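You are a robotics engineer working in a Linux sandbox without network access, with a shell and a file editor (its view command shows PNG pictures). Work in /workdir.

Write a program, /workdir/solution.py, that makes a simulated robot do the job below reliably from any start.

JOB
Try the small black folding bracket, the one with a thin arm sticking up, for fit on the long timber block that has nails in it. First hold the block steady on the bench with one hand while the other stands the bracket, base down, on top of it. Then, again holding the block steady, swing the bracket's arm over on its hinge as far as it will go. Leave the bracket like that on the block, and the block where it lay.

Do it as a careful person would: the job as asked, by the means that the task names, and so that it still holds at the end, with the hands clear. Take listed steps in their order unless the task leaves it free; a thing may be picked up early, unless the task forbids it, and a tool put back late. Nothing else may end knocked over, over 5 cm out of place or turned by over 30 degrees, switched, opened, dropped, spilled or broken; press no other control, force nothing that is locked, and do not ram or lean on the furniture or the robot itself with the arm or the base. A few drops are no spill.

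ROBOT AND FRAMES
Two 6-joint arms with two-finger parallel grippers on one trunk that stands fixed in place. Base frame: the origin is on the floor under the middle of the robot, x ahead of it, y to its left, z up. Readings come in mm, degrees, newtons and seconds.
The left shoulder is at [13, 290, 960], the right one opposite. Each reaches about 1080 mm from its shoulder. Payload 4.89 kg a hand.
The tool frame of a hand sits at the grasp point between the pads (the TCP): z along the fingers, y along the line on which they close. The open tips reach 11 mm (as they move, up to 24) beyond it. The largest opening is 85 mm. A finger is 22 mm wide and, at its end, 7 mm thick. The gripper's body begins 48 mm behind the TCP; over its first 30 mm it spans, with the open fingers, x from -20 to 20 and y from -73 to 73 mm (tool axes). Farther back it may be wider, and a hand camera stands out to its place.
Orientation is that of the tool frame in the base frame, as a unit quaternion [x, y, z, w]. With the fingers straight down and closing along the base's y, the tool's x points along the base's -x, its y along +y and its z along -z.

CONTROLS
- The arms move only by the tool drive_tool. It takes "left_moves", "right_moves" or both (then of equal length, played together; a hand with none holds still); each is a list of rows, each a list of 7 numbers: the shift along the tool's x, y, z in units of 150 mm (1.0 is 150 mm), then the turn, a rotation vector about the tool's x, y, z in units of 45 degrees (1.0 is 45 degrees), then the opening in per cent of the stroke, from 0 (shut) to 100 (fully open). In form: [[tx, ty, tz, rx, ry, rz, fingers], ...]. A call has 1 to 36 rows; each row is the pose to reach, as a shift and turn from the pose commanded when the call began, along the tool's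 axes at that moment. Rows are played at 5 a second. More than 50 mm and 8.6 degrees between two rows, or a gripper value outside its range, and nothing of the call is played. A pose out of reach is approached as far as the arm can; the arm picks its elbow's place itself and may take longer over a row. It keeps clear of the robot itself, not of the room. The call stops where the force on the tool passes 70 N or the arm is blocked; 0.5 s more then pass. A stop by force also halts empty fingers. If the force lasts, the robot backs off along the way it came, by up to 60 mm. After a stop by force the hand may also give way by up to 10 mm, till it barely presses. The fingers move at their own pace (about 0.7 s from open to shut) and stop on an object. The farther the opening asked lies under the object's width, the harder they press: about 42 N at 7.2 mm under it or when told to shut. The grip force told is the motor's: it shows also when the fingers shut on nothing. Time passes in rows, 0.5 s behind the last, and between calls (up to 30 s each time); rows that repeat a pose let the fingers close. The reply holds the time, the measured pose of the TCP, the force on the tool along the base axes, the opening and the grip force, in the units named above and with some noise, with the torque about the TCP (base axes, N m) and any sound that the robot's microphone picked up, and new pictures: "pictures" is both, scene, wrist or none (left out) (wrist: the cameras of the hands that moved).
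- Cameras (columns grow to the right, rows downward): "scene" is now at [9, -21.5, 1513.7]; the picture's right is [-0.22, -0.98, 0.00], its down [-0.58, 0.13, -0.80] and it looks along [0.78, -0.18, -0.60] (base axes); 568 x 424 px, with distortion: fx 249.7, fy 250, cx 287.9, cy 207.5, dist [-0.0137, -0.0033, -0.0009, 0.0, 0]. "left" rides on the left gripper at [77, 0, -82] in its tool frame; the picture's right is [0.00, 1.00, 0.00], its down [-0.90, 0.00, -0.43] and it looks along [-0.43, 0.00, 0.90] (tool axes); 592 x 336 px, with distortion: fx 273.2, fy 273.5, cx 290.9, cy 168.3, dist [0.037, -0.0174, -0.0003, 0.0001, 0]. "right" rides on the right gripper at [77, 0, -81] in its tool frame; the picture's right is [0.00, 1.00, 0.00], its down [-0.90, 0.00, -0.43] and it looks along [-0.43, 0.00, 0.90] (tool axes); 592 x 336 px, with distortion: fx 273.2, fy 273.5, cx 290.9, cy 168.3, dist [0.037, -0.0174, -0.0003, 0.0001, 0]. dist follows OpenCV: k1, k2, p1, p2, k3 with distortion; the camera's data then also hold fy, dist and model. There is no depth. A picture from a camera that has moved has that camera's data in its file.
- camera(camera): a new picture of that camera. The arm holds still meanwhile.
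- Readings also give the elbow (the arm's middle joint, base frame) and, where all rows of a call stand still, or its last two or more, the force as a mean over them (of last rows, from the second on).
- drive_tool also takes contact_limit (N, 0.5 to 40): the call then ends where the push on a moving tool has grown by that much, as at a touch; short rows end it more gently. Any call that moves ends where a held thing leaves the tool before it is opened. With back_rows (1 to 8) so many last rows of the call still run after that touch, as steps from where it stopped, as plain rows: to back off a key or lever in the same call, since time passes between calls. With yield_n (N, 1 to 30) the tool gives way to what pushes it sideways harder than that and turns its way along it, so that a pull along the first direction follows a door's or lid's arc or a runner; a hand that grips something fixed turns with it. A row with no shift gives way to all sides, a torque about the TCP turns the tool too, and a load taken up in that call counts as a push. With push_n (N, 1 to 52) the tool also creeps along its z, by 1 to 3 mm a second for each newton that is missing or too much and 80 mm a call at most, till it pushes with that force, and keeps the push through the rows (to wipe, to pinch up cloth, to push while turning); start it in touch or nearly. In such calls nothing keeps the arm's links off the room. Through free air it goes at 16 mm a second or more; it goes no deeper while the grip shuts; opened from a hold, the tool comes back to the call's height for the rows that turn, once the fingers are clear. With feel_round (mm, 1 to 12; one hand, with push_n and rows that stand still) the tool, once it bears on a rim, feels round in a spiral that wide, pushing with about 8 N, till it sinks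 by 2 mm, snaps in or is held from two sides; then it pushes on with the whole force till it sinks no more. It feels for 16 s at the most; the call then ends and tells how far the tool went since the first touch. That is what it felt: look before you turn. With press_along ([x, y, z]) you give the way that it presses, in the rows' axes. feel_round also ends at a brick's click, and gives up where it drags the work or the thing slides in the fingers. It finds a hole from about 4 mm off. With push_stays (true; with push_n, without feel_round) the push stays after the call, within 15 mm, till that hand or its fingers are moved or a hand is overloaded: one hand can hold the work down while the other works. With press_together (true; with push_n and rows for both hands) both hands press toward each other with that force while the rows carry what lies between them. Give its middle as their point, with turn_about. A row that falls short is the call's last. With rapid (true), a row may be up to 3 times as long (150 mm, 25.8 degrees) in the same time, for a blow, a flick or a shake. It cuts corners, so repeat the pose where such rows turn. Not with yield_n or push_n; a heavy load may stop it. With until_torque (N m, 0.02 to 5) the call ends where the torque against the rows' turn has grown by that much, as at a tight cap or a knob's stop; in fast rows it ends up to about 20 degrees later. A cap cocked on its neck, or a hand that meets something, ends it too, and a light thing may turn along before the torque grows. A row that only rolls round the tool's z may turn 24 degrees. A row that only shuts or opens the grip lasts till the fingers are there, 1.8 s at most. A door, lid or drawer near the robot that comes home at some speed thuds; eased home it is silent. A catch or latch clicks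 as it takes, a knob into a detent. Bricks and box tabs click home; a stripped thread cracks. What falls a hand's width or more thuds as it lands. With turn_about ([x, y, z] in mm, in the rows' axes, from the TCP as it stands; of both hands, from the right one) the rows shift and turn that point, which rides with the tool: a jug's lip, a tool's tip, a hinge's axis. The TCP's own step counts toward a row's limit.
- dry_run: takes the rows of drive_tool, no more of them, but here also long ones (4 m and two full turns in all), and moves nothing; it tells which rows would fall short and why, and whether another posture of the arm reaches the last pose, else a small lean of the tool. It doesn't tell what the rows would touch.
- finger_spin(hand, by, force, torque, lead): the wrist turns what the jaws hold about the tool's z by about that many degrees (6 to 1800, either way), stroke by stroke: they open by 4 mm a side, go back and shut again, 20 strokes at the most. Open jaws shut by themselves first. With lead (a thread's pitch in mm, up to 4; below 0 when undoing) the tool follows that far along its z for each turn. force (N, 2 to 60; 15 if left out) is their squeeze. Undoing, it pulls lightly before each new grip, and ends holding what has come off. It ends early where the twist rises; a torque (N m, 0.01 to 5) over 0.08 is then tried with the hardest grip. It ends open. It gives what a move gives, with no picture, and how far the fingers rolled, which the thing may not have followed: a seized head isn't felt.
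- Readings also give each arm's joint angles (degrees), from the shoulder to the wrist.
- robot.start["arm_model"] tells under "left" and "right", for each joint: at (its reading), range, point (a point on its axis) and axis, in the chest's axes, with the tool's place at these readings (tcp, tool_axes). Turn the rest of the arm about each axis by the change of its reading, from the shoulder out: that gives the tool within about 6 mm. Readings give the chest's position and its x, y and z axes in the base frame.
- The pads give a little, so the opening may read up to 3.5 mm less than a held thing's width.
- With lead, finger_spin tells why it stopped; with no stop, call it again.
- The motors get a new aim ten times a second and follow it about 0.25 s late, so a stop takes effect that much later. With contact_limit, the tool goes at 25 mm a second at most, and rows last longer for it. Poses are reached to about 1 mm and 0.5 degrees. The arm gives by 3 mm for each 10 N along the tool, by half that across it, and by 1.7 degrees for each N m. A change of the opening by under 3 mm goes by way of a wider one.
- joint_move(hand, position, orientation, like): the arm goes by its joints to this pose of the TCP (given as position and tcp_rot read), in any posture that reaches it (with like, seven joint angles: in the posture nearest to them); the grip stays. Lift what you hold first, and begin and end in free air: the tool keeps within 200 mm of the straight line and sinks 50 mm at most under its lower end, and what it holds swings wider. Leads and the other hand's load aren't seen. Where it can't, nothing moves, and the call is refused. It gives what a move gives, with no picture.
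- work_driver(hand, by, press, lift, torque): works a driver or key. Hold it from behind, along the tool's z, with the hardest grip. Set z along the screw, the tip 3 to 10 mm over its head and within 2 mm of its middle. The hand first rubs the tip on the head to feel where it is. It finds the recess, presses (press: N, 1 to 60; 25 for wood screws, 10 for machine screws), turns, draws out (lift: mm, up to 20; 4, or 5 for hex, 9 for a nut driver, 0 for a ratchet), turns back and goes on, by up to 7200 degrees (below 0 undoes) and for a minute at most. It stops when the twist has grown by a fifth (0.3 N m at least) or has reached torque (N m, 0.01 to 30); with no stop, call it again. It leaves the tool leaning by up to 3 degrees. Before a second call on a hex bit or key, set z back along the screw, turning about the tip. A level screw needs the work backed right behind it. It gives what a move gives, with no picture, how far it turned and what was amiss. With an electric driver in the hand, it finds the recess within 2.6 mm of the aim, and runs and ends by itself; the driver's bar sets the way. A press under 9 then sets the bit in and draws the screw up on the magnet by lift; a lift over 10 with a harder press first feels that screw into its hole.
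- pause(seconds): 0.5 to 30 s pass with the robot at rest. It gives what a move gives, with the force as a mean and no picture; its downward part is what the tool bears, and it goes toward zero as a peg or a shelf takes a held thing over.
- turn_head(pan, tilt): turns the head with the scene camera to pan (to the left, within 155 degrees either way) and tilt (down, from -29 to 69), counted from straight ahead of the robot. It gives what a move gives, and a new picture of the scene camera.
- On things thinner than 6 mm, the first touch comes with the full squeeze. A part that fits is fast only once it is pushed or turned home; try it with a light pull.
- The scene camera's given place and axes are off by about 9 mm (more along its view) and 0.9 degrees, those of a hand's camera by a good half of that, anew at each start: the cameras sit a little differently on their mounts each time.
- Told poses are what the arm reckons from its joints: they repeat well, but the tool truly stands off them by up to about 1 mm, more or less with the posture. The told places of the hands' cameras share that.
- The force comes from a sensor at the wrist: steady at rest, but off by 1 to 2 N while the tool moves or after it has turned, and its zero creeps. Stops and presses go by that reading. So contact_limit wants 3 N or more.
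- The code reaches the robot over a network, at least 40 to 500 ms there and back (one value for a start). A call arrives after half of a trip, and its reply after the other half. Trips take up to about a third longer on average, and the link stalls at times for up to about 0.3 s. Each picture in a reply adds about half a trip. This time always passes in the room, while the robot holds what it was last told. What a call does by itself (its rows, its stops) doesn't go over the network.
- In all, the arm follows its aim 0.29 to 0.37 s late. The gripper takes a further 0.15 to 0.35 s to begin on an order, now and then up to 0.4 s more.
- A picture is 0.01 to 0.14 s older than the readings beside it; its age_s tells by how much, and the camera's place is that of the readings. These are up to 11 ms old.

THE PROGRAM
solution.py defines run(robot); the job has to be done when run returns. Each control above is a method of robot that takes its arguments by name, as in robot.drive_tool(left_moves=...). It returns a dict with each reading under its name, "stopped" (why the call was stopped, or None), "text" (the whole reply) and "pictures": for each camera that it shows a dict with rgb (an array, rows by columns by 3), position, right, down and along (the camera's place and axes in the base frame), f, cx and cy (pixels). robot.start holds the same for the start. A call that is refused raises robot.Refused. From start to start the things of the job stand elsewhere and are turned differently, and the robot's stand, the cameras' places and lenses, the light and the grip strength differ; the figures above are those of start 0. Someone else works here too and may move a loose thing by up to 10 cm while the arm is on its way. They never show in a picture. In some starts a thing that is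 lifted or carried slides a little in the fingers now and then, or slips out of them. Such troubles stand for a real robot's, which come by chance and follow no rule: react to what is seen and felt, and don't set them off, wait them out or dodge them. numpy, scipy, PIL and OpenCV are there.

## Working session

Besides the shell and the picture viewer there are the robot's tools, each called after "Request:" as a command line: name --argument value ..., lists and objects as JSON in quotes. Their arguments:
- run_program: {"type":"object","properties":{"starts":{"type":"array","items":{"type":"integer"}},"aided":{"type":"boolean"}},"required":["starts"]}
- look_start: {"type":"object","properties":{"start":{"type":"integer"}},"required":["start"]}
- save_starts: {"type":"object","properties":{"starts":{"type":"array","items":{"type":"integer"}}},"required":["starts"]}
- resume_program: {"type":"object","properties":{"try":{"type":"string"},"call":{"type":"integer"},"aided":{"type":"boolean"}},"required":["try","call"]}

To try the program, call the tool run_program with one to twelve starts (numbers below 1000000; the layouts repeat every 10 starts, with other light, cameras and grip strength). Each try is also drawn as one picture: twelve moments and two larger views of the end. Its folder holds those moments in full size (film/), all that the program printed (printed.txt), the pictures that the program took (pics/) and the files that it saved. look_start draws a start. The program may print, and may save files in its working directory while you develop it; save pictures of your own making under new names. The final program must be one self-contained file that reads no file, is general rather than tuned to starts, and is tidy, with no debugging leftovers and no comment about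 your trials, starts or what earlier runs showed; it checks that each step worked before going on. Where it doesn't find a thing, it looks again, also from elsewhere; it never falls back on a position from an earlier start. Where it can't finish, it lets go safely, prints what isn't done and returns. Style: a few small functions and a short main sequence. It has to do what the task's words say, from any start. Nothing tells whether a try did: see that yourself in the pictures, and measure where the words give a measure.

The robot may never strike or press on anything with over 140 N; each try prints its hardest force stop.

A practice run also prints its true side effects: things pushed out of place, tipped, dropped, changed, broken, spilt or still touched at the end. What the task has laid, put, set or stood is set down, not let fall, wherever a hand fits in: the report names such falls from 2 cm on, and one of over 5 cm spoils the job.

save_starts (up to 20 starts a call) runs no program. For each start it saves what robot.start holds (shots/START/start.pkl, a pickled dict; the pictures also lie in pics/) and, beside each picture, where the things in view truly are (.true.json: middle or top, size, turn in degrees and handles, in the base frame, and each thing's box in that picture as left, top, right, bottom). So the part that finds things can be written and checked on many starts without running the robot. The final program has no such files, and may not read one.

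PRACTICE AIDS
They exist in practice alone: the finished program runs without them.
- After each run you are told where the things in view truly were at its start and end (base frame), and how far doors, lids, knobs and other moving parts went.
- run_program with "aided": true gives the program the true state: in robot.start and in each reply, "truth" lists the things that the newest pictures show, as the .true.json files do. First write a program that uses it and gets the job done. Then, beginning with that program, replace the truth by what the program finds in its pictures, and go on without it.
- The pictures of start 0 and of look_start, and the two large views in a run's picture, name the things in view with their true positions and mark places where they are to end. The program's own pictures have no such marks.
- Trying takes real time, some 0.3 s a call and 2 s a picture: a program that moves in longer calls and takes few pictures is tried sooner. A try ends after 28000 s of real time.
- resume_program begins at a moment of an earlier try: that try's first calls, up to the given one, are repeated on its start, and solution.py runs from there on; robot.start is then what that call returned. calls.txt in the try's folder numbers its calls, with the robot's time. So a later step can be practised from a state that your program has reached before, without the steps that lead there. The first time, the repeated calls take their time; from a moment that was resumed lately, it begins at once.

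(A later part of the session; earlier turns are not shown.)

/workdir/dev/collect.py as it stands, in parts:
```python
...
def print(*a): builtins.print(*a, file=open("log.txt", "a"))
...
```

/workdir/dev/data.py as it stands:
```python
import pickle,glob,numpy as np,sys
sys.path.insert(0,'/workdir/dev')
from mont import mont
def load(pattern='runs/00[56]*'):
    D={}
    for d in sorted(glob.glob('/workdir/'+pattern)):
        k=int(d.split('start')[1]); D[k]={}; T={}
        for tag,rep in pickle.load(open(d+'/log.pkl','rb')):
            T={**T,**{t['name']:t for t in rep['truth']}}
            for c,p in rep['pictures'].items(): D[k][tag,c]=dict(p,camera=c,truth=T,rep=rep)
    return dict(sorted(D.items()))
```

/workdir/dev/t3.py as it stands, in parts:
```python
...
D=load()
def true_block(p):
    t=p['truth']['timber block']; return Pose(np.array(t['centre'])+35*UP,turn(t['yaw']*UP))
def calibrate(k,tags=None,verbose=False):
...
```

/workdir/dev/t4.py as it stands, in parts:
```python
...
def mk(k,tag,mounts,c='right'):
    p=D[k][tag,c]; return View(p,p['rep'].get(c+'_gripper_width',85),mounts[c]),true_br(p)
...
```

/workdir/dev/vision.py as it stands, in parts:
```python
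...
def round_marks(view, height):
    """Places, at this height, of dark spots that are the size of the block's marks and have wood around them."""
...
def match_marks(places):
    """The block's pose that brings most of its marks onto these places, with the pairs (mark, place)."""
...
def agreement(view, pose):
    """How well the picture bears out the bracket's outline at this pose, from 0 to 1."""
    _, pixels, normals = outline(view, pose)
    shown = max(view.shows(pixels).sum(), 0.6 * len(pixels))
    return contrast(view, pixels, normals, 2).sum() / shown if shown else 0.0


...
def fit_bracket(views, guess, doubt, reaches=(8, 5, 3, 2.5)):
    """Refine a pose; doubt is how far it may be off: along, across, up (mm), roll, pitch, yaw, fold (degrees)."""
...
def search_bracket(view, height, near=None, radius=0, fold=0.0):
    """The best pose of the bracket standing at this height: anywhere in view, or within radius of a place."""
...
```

```bash
cd /workdir; cat dev/t3.py; echo -----; cat dev/t4.py; echo ----; cat dev/mont.py; ls runs/006_start15 runs/006_start15/*/ | head -60; cat runs/006_start15/log.txt; python -c "
import pickle
l=pickle.load(open('runs/006_start15/log.pkl','rb'))
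for tag,rep in l:
    if tag in('down','fold'): print(rep['text']); print([k for k in rep])
"
```

```text
from data import *
import vision as V, time
from vision import *
D=load()
def true_block(p):
    t=p['truth']['timber block']; return Pose(np.array(t['centre'])+35*UP,turn(t['yaw']*UP))
def calibrate(k,tags=None,verbose=False):
    mounts={'left':np.zeros(6),'right':np.zeros(6)}; S=[]; block=None; n=[]
    for tag,c in tags or [('survey','left'),('survey','right'),('blockL1','left'),('blockL2','left'),('above','left'),('blockR1','right'),('blockR2','right')]:
        p=D[k][tag,c]; v=View(p,p['rep'].get(c+'_gripper_width',85),mounts[c])
        pl=round_marks(v,1010); pose,found,seen=match_marks(pl)
        T=true_block(p); ok=pose is not None and np.linalg.norm(pose.origin-T.origin)<30 and abs(wrap(pose.heading-T.heading))<5
        n.append(f"{len(found)}/{len(pl)}{'' if ok else '!'}")
        if ok and len(found)>=5:
            S.append((v,found,v.project(seen))); block=adjust(block or pose,S,list(mounts.values()),1010,0.7 if tag.startswith('blockR') else 4)
            if tag=='above': n.append(str(np.round(T.local(block.origin),1)))
    return block,mounts,S,n,T
if __name__=='__main__':
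  res=[[] for _ in range(10)]; E=[]
  for k in D:
    t0=time.time(); block,mounts,S,n,T=calibrate(k)
    e=[*T.local(block.origin),wrap(block.heading-T.heading)]; E.append(e); rr=[]
    for v,found,pix in S:
        P=block.at(MARKS[found]); r=pix-v.project(P); rr.append(np.sqrt((r**2).mean()))
        J=np.stack([v.project(P+block.rotation.apply(d))-v.project(P) for d in np.eye(3)[:2]],-1)
        for f,d in zip(found,np.linalg.solve(J,r[...,None])[...,0]): res[f].append(d)
    print(k,*n,np.round(e,1),np.round(np.mean(rr),2),np.round(mounts['right'],1),round(time.time()-t0,1))
  E=np.array(E); print(E.mean(0),E.std(0))
  m=E.mean(0); M=turn(m[3]*UP).apply(MARKS)[:,:2]+m[:2]+[np.median(r,0) for r in res]
  print([tuple(map(float,np.round(x,1))) for x in M]); print(np.round([np.std(r,0) for r in res],1).tolist())
-----
from t3 import *
def true_br(p):
    t=p['truth']['folding bracket']; return Pose(np.array(t['centre'])-18*UP,turn(t['yaw']*UP),p['truth']['bracket arm']['now'])
def draw(v,pose,crop=90,sc=2):
    im=cv2.resize(v.rgb.astype(np.uint8),None,fx=sc,fy=sc,interpolation=cv2.INTER_CUBIC)
    _,px,_=outline(v,pose)
    for q,ok in zip(px,v.shows(px)): cv2.circle(im,tuple(np.round((q+0.5)*sc-0.5).astype(int)),1,(0,255,0) if ok else (255,0,0),-1)
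    c=np.clip(px.mean(0),crop,np.array(v.light.shape[::-1])-crop).astype(int)*sc
    return im[c[1]-crop*sc:c[1]+crop*sc,c[0]-crop*sc:c[0]+crop*sc]
def err(T,pose): return np.round([*T.local(pose.origin),wrap(pose.heading-T.heading),pose.fold-T.fold],1)
def mk(k,tag,mounts,c='right'):
    p=D[k][tag,c]; return View(p,p['rep'].get(c+'_gripper_width',85),mounts[c]),true_br(p)
if __name__=='__main__':
  ims=[]
  for k in D:
    block,mounts,S,n,T=calibrate(k); out=[]
    for tag,m in [('survey',{'right':np.zeros(6)}),('side',mounts),('end',mounts),('pre',mounts),('placed',mounts)]:
        v,T=mk(k,tag,m); t0=time.time()
        pose=search_bracket(v,T.origin[2]); e=err(T,pose)
        out.append(f"{tag} {np.hypot(*e[:2]):.1f} {e[3]:.0f} {e[4]:.0f} q{agreement(v,pose):.2f} |")
        if k in (0,5,8): ims.append(draw(v,pose))
    print(k,*out,round(time.time()-t0,1))
  mont(ims,'m0.png',5,0.9)
----
import sys
from PIL import Image
def mont(files, out, cols=3, scale=1.0):
    ims=[Image.open(f).convert('RGB') if isinstance(f,str) else Image.fromarray(f) for f in files]
    w=max(i.width for i in ims); h=max(i.height for i in ims)
    rows=(len(ims)+cols-1)//cols
    W=Image.new('RGB',(w*cols,h*rows))
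    for k,i in enumerate(ims): W.paste(i,((k%cols)*w,(k//cols)*h))
    if scale!=1: W=W.resize((int(W.width*scale),int(W.height*scale)),Image.LANCZOS)
    W.save(out)
if __name__=='__main__':
    mont(sys.argv[3:],sys.argv[1],int(sys.argv[2]))
runs/006_start15:
calls.txt
film
film.png
log.pkl
log.txt
pics
printed.txt
solution.py

runs/006_start15/film/:
00_0s.png
01_4s.png
02_10s.png
03_16s.png
04_21s.png
05_30s.png
06_42s.png
07_47s.png
08_52s.png
09_59s.png
10_65s.png
11_65s.png

runs/006_start15/pics/:
000_left.json
000_left.png
000_right.json
000_right.png
000_scene.json
000_scene.png
002_right.json
002_right.png
002_scene.json
002_scene.png
003_left.json
003_left.png
004_left.json
004_left.png
005_left.json
005_left.png
006_left.json
006_left.png
012_right.json
012_right.png
013_right.json
013_right.png
016_right.json
016_right.png
017_right.json
017_right.png
019_right.json
019_right.png
020_right.json
020_right.png
021_right.json
021_right.png
022_right.json
022_right.png
024_right.json
survey 1.8 err [ 0.4  0.5 -0.3 -0.1  0. ] [0.6, 0.2, 0.6] 85.2  j [8, 11, 0, 51, 62, 90, 8] |
survey 3.6 err [-0.2  0.3  0.3 -0.   0.1] [-0.1, -0.3, 0.2] 85.2  j [9, 11, 0, 51, 62, 90, 9] | [557.0, -285.0, 958.0] 69.0 0 0.0
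blockL1 6.1 err [-0.4 -0.4  0.4  0.1 -0.1] [-0.7, -0.8, 0.4] 85.2  j [-6, -8, 0, 95, 99, 80, -44] | [557.0, -285.0, 958.0] 69.0 0 0.0
blockL2 7.6 err [-0.1 -0.3 -0.3 -0.2  0. ] [-0.1, 0.0, -0.1] 85.2  j [-5, -1, 0, 96, 104, 86, -24] | [557.0, -285.0, 958.0] 69.0 0 0.0
above 10.0 err [-0.2  0.2 -0.1  0.1  0. ] [-0.2, 0.1, -0.1] 0.0  j [-3, 7, 0, 89, 96, 90, -2] | [557.0, -285.0, 958.0] 69.0 0 0.0
near 11.4 err [0.3 0.2 0.1 0.1 0. ] [0.3, -0.2, 0.4] 0.0  j [-3, 8, 0, 95, 104, 90, -2] |
touch 13.0 err [0.3 0.5 8.7 0.1 0. ] [0.3, 0.2, 1.0] 0.0 stopped in row 1 (left hand): the force on the tool changed by as much j [-3, 9, 0, 96, 105, 90, -2] |
blockR1 19.1 err [ 0.3  0.2  0.3  0.  -0.2] [-1.4, 1.9, 0.5] 85.2  j [33, 15, 0, 76, 110, 87, -8] | [557.0, -285.0, 958.0] 69.0 0 0.0
blockR2 21.1 err [ 0.6 -0.  -0.4  0.   0. ] [0.3, 1.2, 0.2] 85.2  j [40, 20, 0, 78, 120, 102, 27] | [557.0, -285.0, 958.0] 69.0 0 0.0
up 22.2 err [-0.3 -0.2 -0.2  0.   0. ] [0.3, 1.5, -0.5] 85.2  j [40, 20, 0, 73, 115, 102, 27] |
side 25.1 err [-0.8  0.2 -2.1 -0.1 -0.2] [1.5, -0.3, 0.0] 85.2  j [7, -13, 0, 109, 109, 96, 28] | [557.0, -285.0, 958.0] 69.0 0 0.0
end 29.6 err [ 0.   0.3  0.5 -0.1 -0.2] [-2.1, 2.7, -0.1] 85.2  j [-16, -9, 0, 101, 94, 75, -85] | [557.0, -285.0, 958.0] 69.0 0 0.0
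pre 30.9 err [-0.   0.2  0.4 -0.  -0.3] [-1.6, 2.7, -0.1] 51.3  j [-18, -8, 0, 109, 102, 65, -86] | [557.0, -285.0, 958.0] 69.0 0 0.0
at 32.2 err [-0.   0.2  0.2 -0.   0.3] [-2.2, 3.3, 0.1] 51.3  j [-14, -4, 0, 116, 115, 65, -82] | [557.0, -285.0, 958.0] 69.0 0 0.0
grip 34.0 err [ 0.2  0.  -0.  -0.  -0. ] [-3.0, 4.6, 1.1] 8.1  j [-14, -4, 0, 116, 116, 65, -82] | [557.0, -285.0, 958.0] 69.0 0 0.1
lift 35.9 err [-0.6  0.   0.3 -0.1 -0.1] [-1.9, 3.3, -3.4] 8.1  j [-14, -8, 0, 101, 97, 65, -82] | [556.0, -285.0, 1078.0] 69.0 0 -0.0
over 40.4 err [-0.7  0.   0.4  0.4  0.1] [-1.0, 2.6, -2.6] 8.1  j [33, 26, 0, 67, 117, 84, -12] | [626.0, 140.0, 1072.0] 46.0 1 -0.0
near 41.8 err [ 0.2 -0.2  0.4 -0.1 -0.3] [-0.9, 2.8, -2.6] 8.1  j [33, 27, 0, 71, 122, 85, -12] | [628.0, 139.0, 1037.0] 46.0 1 -0.0
down 43.8 err [ 0.2 -0.6 13.7 -0.1  0.1] [-0.5, -0.3, -0.3] 8.1 stopped in row 6 (right hand): the force on the tool changed by as muc j [33, 27, 0, 72, 124, 85, -12] | [628.0, 139.0, 1028.0] 46.0 0 0.9
open 45.5 err [-0.1  0.7  0.1 -0.1 -0.3] [-0.6, -0.4, 0.0] 51.3  j [33, 27, 0, 72, 123, 85, -12] |
back 46.8 err [-0.3 -0.2 -0.1 -0.2  0.1] [-0.2, -0.1, -0.4] 51.3  j [32, 21, 0, 70, 116, 84, -12] | [627.0, 140.0, 1028.0] 46.0 0 1.1
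want [ 628.57542051  140.61180522 1010.        ] 46.0 sense 1.0
placed 49.4 err [-0.  -0.3 -0.3  0.4  0.1] [1.7, -2.6, -0.1] 85.2  j [45, 30, 0, 50, 92, 106, 54] | [627.0, 140.0, 1028.0] 46.0 0 1.1
foldpre 51.9 err [-0.4  0.1  0.6 -0.2 -0. ] [-0.6, 0.3, 0.1] 0.0  j [32, 20, 0, 72, 116, 84, -12] |
fold0 53.4 err [-0.2 -0.3 -0.4 -0.3 -0.1] [-0.8, -0.3, 0.2] 0.0  j [32, 22, 0, 76, 122, 84, -12] | [627.0, 140.0, 1028.0] 46.0 0 1.2
fold 59.4 err [-1.  -0.5 -0.4  0.2  0.3] [0.7, -0.2, 1.0] 0.0 stopped in row 26 (right hand): the force on the tool changed by as mu j [34, 30, 0, 70, 126, 85, -12] | [627.0, 140.0, 1028.0] 46.0 0 55.0
up 60.7 err [ 0.4 -0.3 -0.8  0.3 -0.5] [0.2, -0.4, -1.0] 0.0  j [34, 30, 0, 61, 115, 85, -12] |
folded 63.2 err [ 0.3  0.6  0.9 -0.3 -0.1] [2.8, -2.2, 0.1] 84.9  j [46, 29, 0, 60, 103, 111, 55] | [627.0, 140.0, 1028.0] 46.0 0 55.0
off 64.7 err [ 0.3 -0.5 -6.9  0.  -0.1] [0.4, -0.2, -0.2] 0.0  j [-3, 7, 0, 82, 89, 90, -2] |
t: 43.8
left_position: [611.3, 318.0, 1033.6]
left_tcp_rot: [-0.009, 1.0, 0.001, 0.001]
left_ft_force: [-1.1, 0.3, 15.7]
left_still pressing with: 15
left_wrist_torque: [0.04, 0.13, -0.03]
left_gripper_width: 0.0
left_grip_force: 14.2
left_joint angles: [-3.3, 9.0, 0.0, 96.5, 105.6, 90.0, -2.2]
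left_elbow: [127.0, 416.9, 1379.9]
right_position: [619.7, 130.6, 1100.2]
right_tcp_rot: [-0.381, 0.899, 0.083, 0.201]
right_ft_force: [-0.5, -0.3, -0.3]
right_wrist_torque: [0.08, -0.1, -0.04]
right_gripper_width: 8.1
right_grip_force: 24.2
right_joint angles: [33.1, 26.8, 0.0, 72.3, 123.6, 84.8, -11.7]
right_elbow: [217.0, -309.9, 1339.0]
right joints allow a turn about the tool's z of: [180.0, -160.0]
chest position: [-0.2, 0.0, 960.0]
chest axes: [[1.0, 0.0, 0.0003], [0.0, 1.0, 0.0001], [-0.0003, -0.0001, 1.0]]
head pan, tilt: [-5.0, 53.5]
stopped in row 6 (right hand): the force on the tool changed by as much as was asked; the commanded pose now lies on the row's line, as far along as the tool got
['stopped', 'text', 't', 'left_position', 'left_tcp_rot', 'left_ft_force', 'left_still pressing with', 'left_wrist_torque', 'left_gripper_width', 'left_grip_force', 'left_joint angles', 'left_elbow', 'right_position', 'right_tcp_rot', 'right_ft_force', 'right_wrist_torque', 'right_gripper_width', 'right_grip_force', 'right_joint angles', 'right_elbow', "right joints allow a turn about the tool's z of", 'chest position', 'chest axes', 'head pan, tilt', 'stopped in row 6 (right hand)', 'truth', 'pictures']
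t: 59.4
left_position: [611.4, 318.0, 1033.6]
left_tcp_rot: [-0.01, 1.0, 0.001, 0.002]
left_ft_force: [-0.5, -0.2, 15.3]
left_still pressing with: 15
left_wrist_torque: [0.1, 0.15, -0.02]
left_gripper_width: 0.0
left_grip_force: 14.2
left_joint angles: [-3.3, 9.0, 0.0, 96.5, 105.6, 90.0, -2.2]
left_elbow: [127.0, 416.9, 1379.9]
right_position: [633.8, 147.6, 1075.8]
right_tcp_rot: [-0.383, 0.898, 0.085, 0.202]
right_ft_force: [0.7, -0.2, 1.0]
right_wrist_torque: [0.07, 0.07, 0.05]
right_gripper_width: 0.0
right_grip_force: 14.1
right_joint angles: [33.5, 30.4, 0.0, 70.4, 125.7, 84.7, -11.5]
right_elbow: [236.2, -295.0, 1326.1]
right joints allow a turn about the tool's z of: [180.0, -160.0]
chest position: [-0.2, 0.0, 960.0]
chest axes: [[1.0, 0.0, 0.0003], [0.0, 1.0, 0.0001], [-0.0003, -0.0001, 1.0]]
head pan, tilt: [-5.0, 53.5]
stopped in row 26 (right hand): the force on the tool changed by as much as was asked; the commanded pose now lies on the row's line, as far along as the tool got
['stopped', 'text', 't', 'left_position', 'left_tcp_rot', 'left_ft_force', 'left_still pressing with', 'left_wrist_torque', 'left_gripper_width', 'left_grip_force', 'left_joint angles', 'left_elbow', 'right_position', 'right_tcp_rot', 'right_ft_force', 'right_wrist_torque', 'right_gripper_width', 'right_grip_force', 'right_joint angles', 'right_elbow', "right joints allow a turn about the tool's z of", 'chest position', 'chest axes', 'head pan, tilt', 'stopped in row 26 (right hand)', 'truth', 'pictures']
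```

Request:
look_start --start 5

```text
t: 0.0
left_position: [384.0, 58.0, 1229.5]
left_tcp_rot: [0.0, 1.0, 0.0, 0.0]
left_ft_force: [0.0, 0.0, 0.0]
left_wrist_torque: [0.0, 0.0, 0.0]
left_gripper_width: 85.3
left_grip_force: 0.0
left_joint angles: [32.2, -2.1, 0.0, 79.3, 77.3, 90.0, 32.2]
left_elbow: [42.9, 422.1, 1385.0]
right_position: [430.4, -358.8, 1293.0]
right_tcp_rot: [0.0, 1.0, 0.001, 0.0]
right_ft_force: [0.0, 0.0, 0.0]
right_wrist_torque: [0.0, 0.0, 0.0]
right_gripper_width: 85.3
right_grip_force: 0.0
right_joint angles: [-11.6, -14.4, 0.0, 79.7, 65.4, 89.9, -11.6]
right_elbow: [-42.1, -392.0, 1371.9]
chest position: [0.1, 0.2, 960.0]
chest axes: [[1.0, -0.0002, 0.0], [0.0002, 1.0, 0.0], [0.0, 0.0, 1.0]]
head pan, tilt: [4.0, 50.4]
pictures: runs/007_start5/pics/000_scene.png, runs/007_start5/pics/000_right.png, runs/007_start5/pics/000_left.png
```

View /workdir/runs/006_start15/film.png

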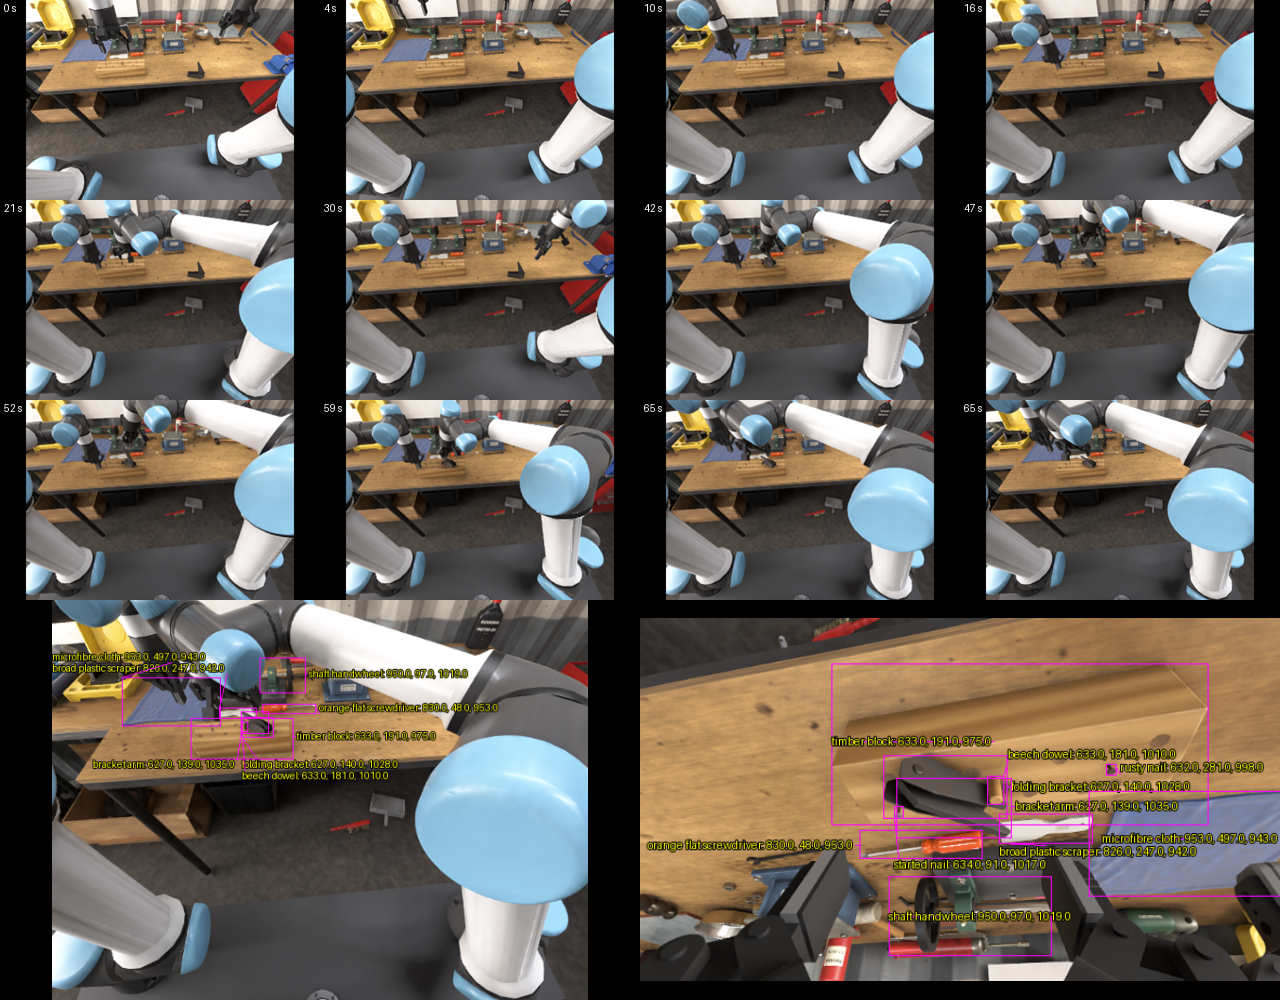

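```bash
cd /workdir/dev; nproc; cat > t8.py <<'EOF'
from t4 import *
from multiprocessing import Pool
def one(k):
    block,mounts,S,n,T=calibrate(k); out=[]
    for tag,c in [('start','left'),('start','right'),('survey','left'),('blockL1','left'),('blockL2','left'),('blockR1','right')]:
        v,T=mk(k,tag,{'left':np.zeros(6),'right':np.zeros(6)},c)
        pose=search_bracket(v,940)
        if pose is None: out.append('none'); continue
        ok=np.linalg.norm(pose.origin-T.origin)<25
        out.append(f"{agreement(v,pose):.2f}{'+' if ok else ' '}")
    out.append('| marks')
    for tag in ('start','side','end','pre','at','placed','folded','over','back'):
        p=D[k][tag,'right']; v,T=mk(k,tag,mounts); pl=round_marks(v,1010); pose,found,seen=match_marks(pl); B=true_block(p)
        ok=pose is not None and np.linalg.norm(pose.origin-B.origin)<20
        out.append(f"{len(found)}{'+' if ok else ' '}")
    out.append('| agree')
    for tag in ('pre','at','grip','near','down','back','fold0'):
        v,T=mk(k,tag,mounts); P=fit_bracket([v],T,np.array([3,3,1,.1,.1,3,1])); out.append(f"{agreement(v,P):.2f}/{np.linalg.norm(P.origin-T.origin):.1f}")
    return ' '.join([str(k)]+out)
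with Pool(4) as p: print('\n'.join(p.map(one,list(D))))
EOF
OMP_NUM_THREADS=1 OPENBLAS_NUM_THREADS=1 python t8.py
```

```text
2
0 0.48  0.99+ 0.82+ 0.56  0.59  0.64  | marks 5+ 4+ 3  3  0  5+ 7+ 4+ 5+ | agree 0.80/0.7 0.82/1.2 0.63/1.5 0.89/1.5 0.85/1.8 0.95/1.6 0.92/1.2
1 0.45  0.98+ 0.50  0.62  0.55  0.86+ | marks 3  4  3  3+ 3  7+ 8+ 4+ 6+ | agree 0.85/1.3 0.87/1.2 0.84/1.0 0.92/0.9 0.88/0.2 0.92/0.9 0.88/1.0
2 0.50  0.93+ 0.83+ 0.53  0.49  0.29  | marks 5+ 4  4  3  3  5+ 5+ 5+ 5+ | agree 0.83/1.4 0.85/1.0 0.67/0.7 0.78/0.6 0.70/0.5 0.84/0.9 0.82/1.2
3 0.61  0.93+ 0.71+ 0.54  0.45  0.47  | marks 3  2  3  3  2  4+ 5+ 4+ 5+ | agree 0.90/1.1 0.92/1.3 0.87/1.1 0.91/1.2 0.83/0.7 0.79/1.4 0.89/1.3
4 0.64  0.80+ 0.52  0.69  0.42  0.66  | marks 3  3  3  3  3  6+ 6+ 6+ 6+ | agree 0.83/1.9 0.86/2.3 0.75/2.1 0.81/2.7 0.77/2.7 0.83/1.8 0.86/2.3
5 0.47  0.98+ 0.49  0.70  0.54  0.40  | marks 3  3  3  3  0  5+ 5+ 5+ 5+ | agree 0.86/1.7 0.92/0.7 0.81/1.1 0.86/0.4 0.80/1.4 0.85/2.0 0.89/1.7
6 0.41  0.97+ 0.71+ 0.61  0.46  0.43  | marks 3+ 3  4  4  3  6+ 7+ 4+ 5+ | agree 0.77/2.1 0.77/1.9 0.72/2.3 0.95/2.6 0.87/2.4 0.87/2.8 0.87/2.8
7 0.51  0.99+ 0.66  0.49  0.37  0.43  | marks 3  4  4  4  3  6+ 7+ 3  4  | agree 0.89/0.6 0.87/0.9 0.82/0.6 0.75/0.3 0.71/0.8 0.77/1.9 0.74/0.8
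8 0.65  0.97+ 0.64  0.58  0.47  0.42  | marks 2  3  3  0  0  4+ 4+ 4+ 5+ | agree 0.72/1.1 0.80/1.5 0.54/1.4 0.75/2.5 0.72/2.1 0.80/2.2 0.81/2.3
9 0.46  0.97+ 0.68  0.56  0.51  0.88+ | marks 5+ 3  3  4+ 3  4  4  4+ 5+ | agree 0.92/0.2 0.93/0.5 0.83/0.8 0.83/0.9 0.78/0.7 0.86/0.6 0.86/0.3
11 0.49  0.98+ 0.50  0.84+ 0.51  0.91+ | marks 6+ 3  3  3  2  7+ 8+ 4+ 5+ | agree 0.88/0.6 0.88/1.2 0.71/0.9 0.79/1.2 0.75/1.3 0.92/1.4 0.88/1.4
14 0.48  0.83+ 0.43  0.67  0.40  0.65  | marks 3  3  3  3  0  6+ 6+ 6+ 6+ | agree 0.88/1.5 0.91/1.8 0.67/2.2 0.70/2.0 0.64/2.1 0.87/1.6 0.75/2.2
15 0.60  0.76+ 0.45  0.72  0.55  0.44  | marks 3  3  2  3  0  5+ 5+ 5+ 5+ | agree 0.83/1.6 0.89/0.9 0.80/0.8 0.86/1.8 0.83/1.3 0.83/1.5 0.84/1.5
17 0.60  0.99+ 0.63  0.51  0.48  0.49  | marks 3  3  3  4  3  6+ 6+ 4  4  | agree 0.88/1.4 0.86/1.1 0.82/1.1 0.74/1.3 0.76/1.1 0.75/2.1 0.75/1.1
18 0.49  0.96+ 0.66  0.55  0.46  0.37  | marks 3  3  3  3  0  5+ 4+ 4+ 5+ | agree 0.75/1.6 0.80/1.6 0.58/2.1 0.76/0.5 0.70/0.6 0.81/0.5 0.79/0.7
```

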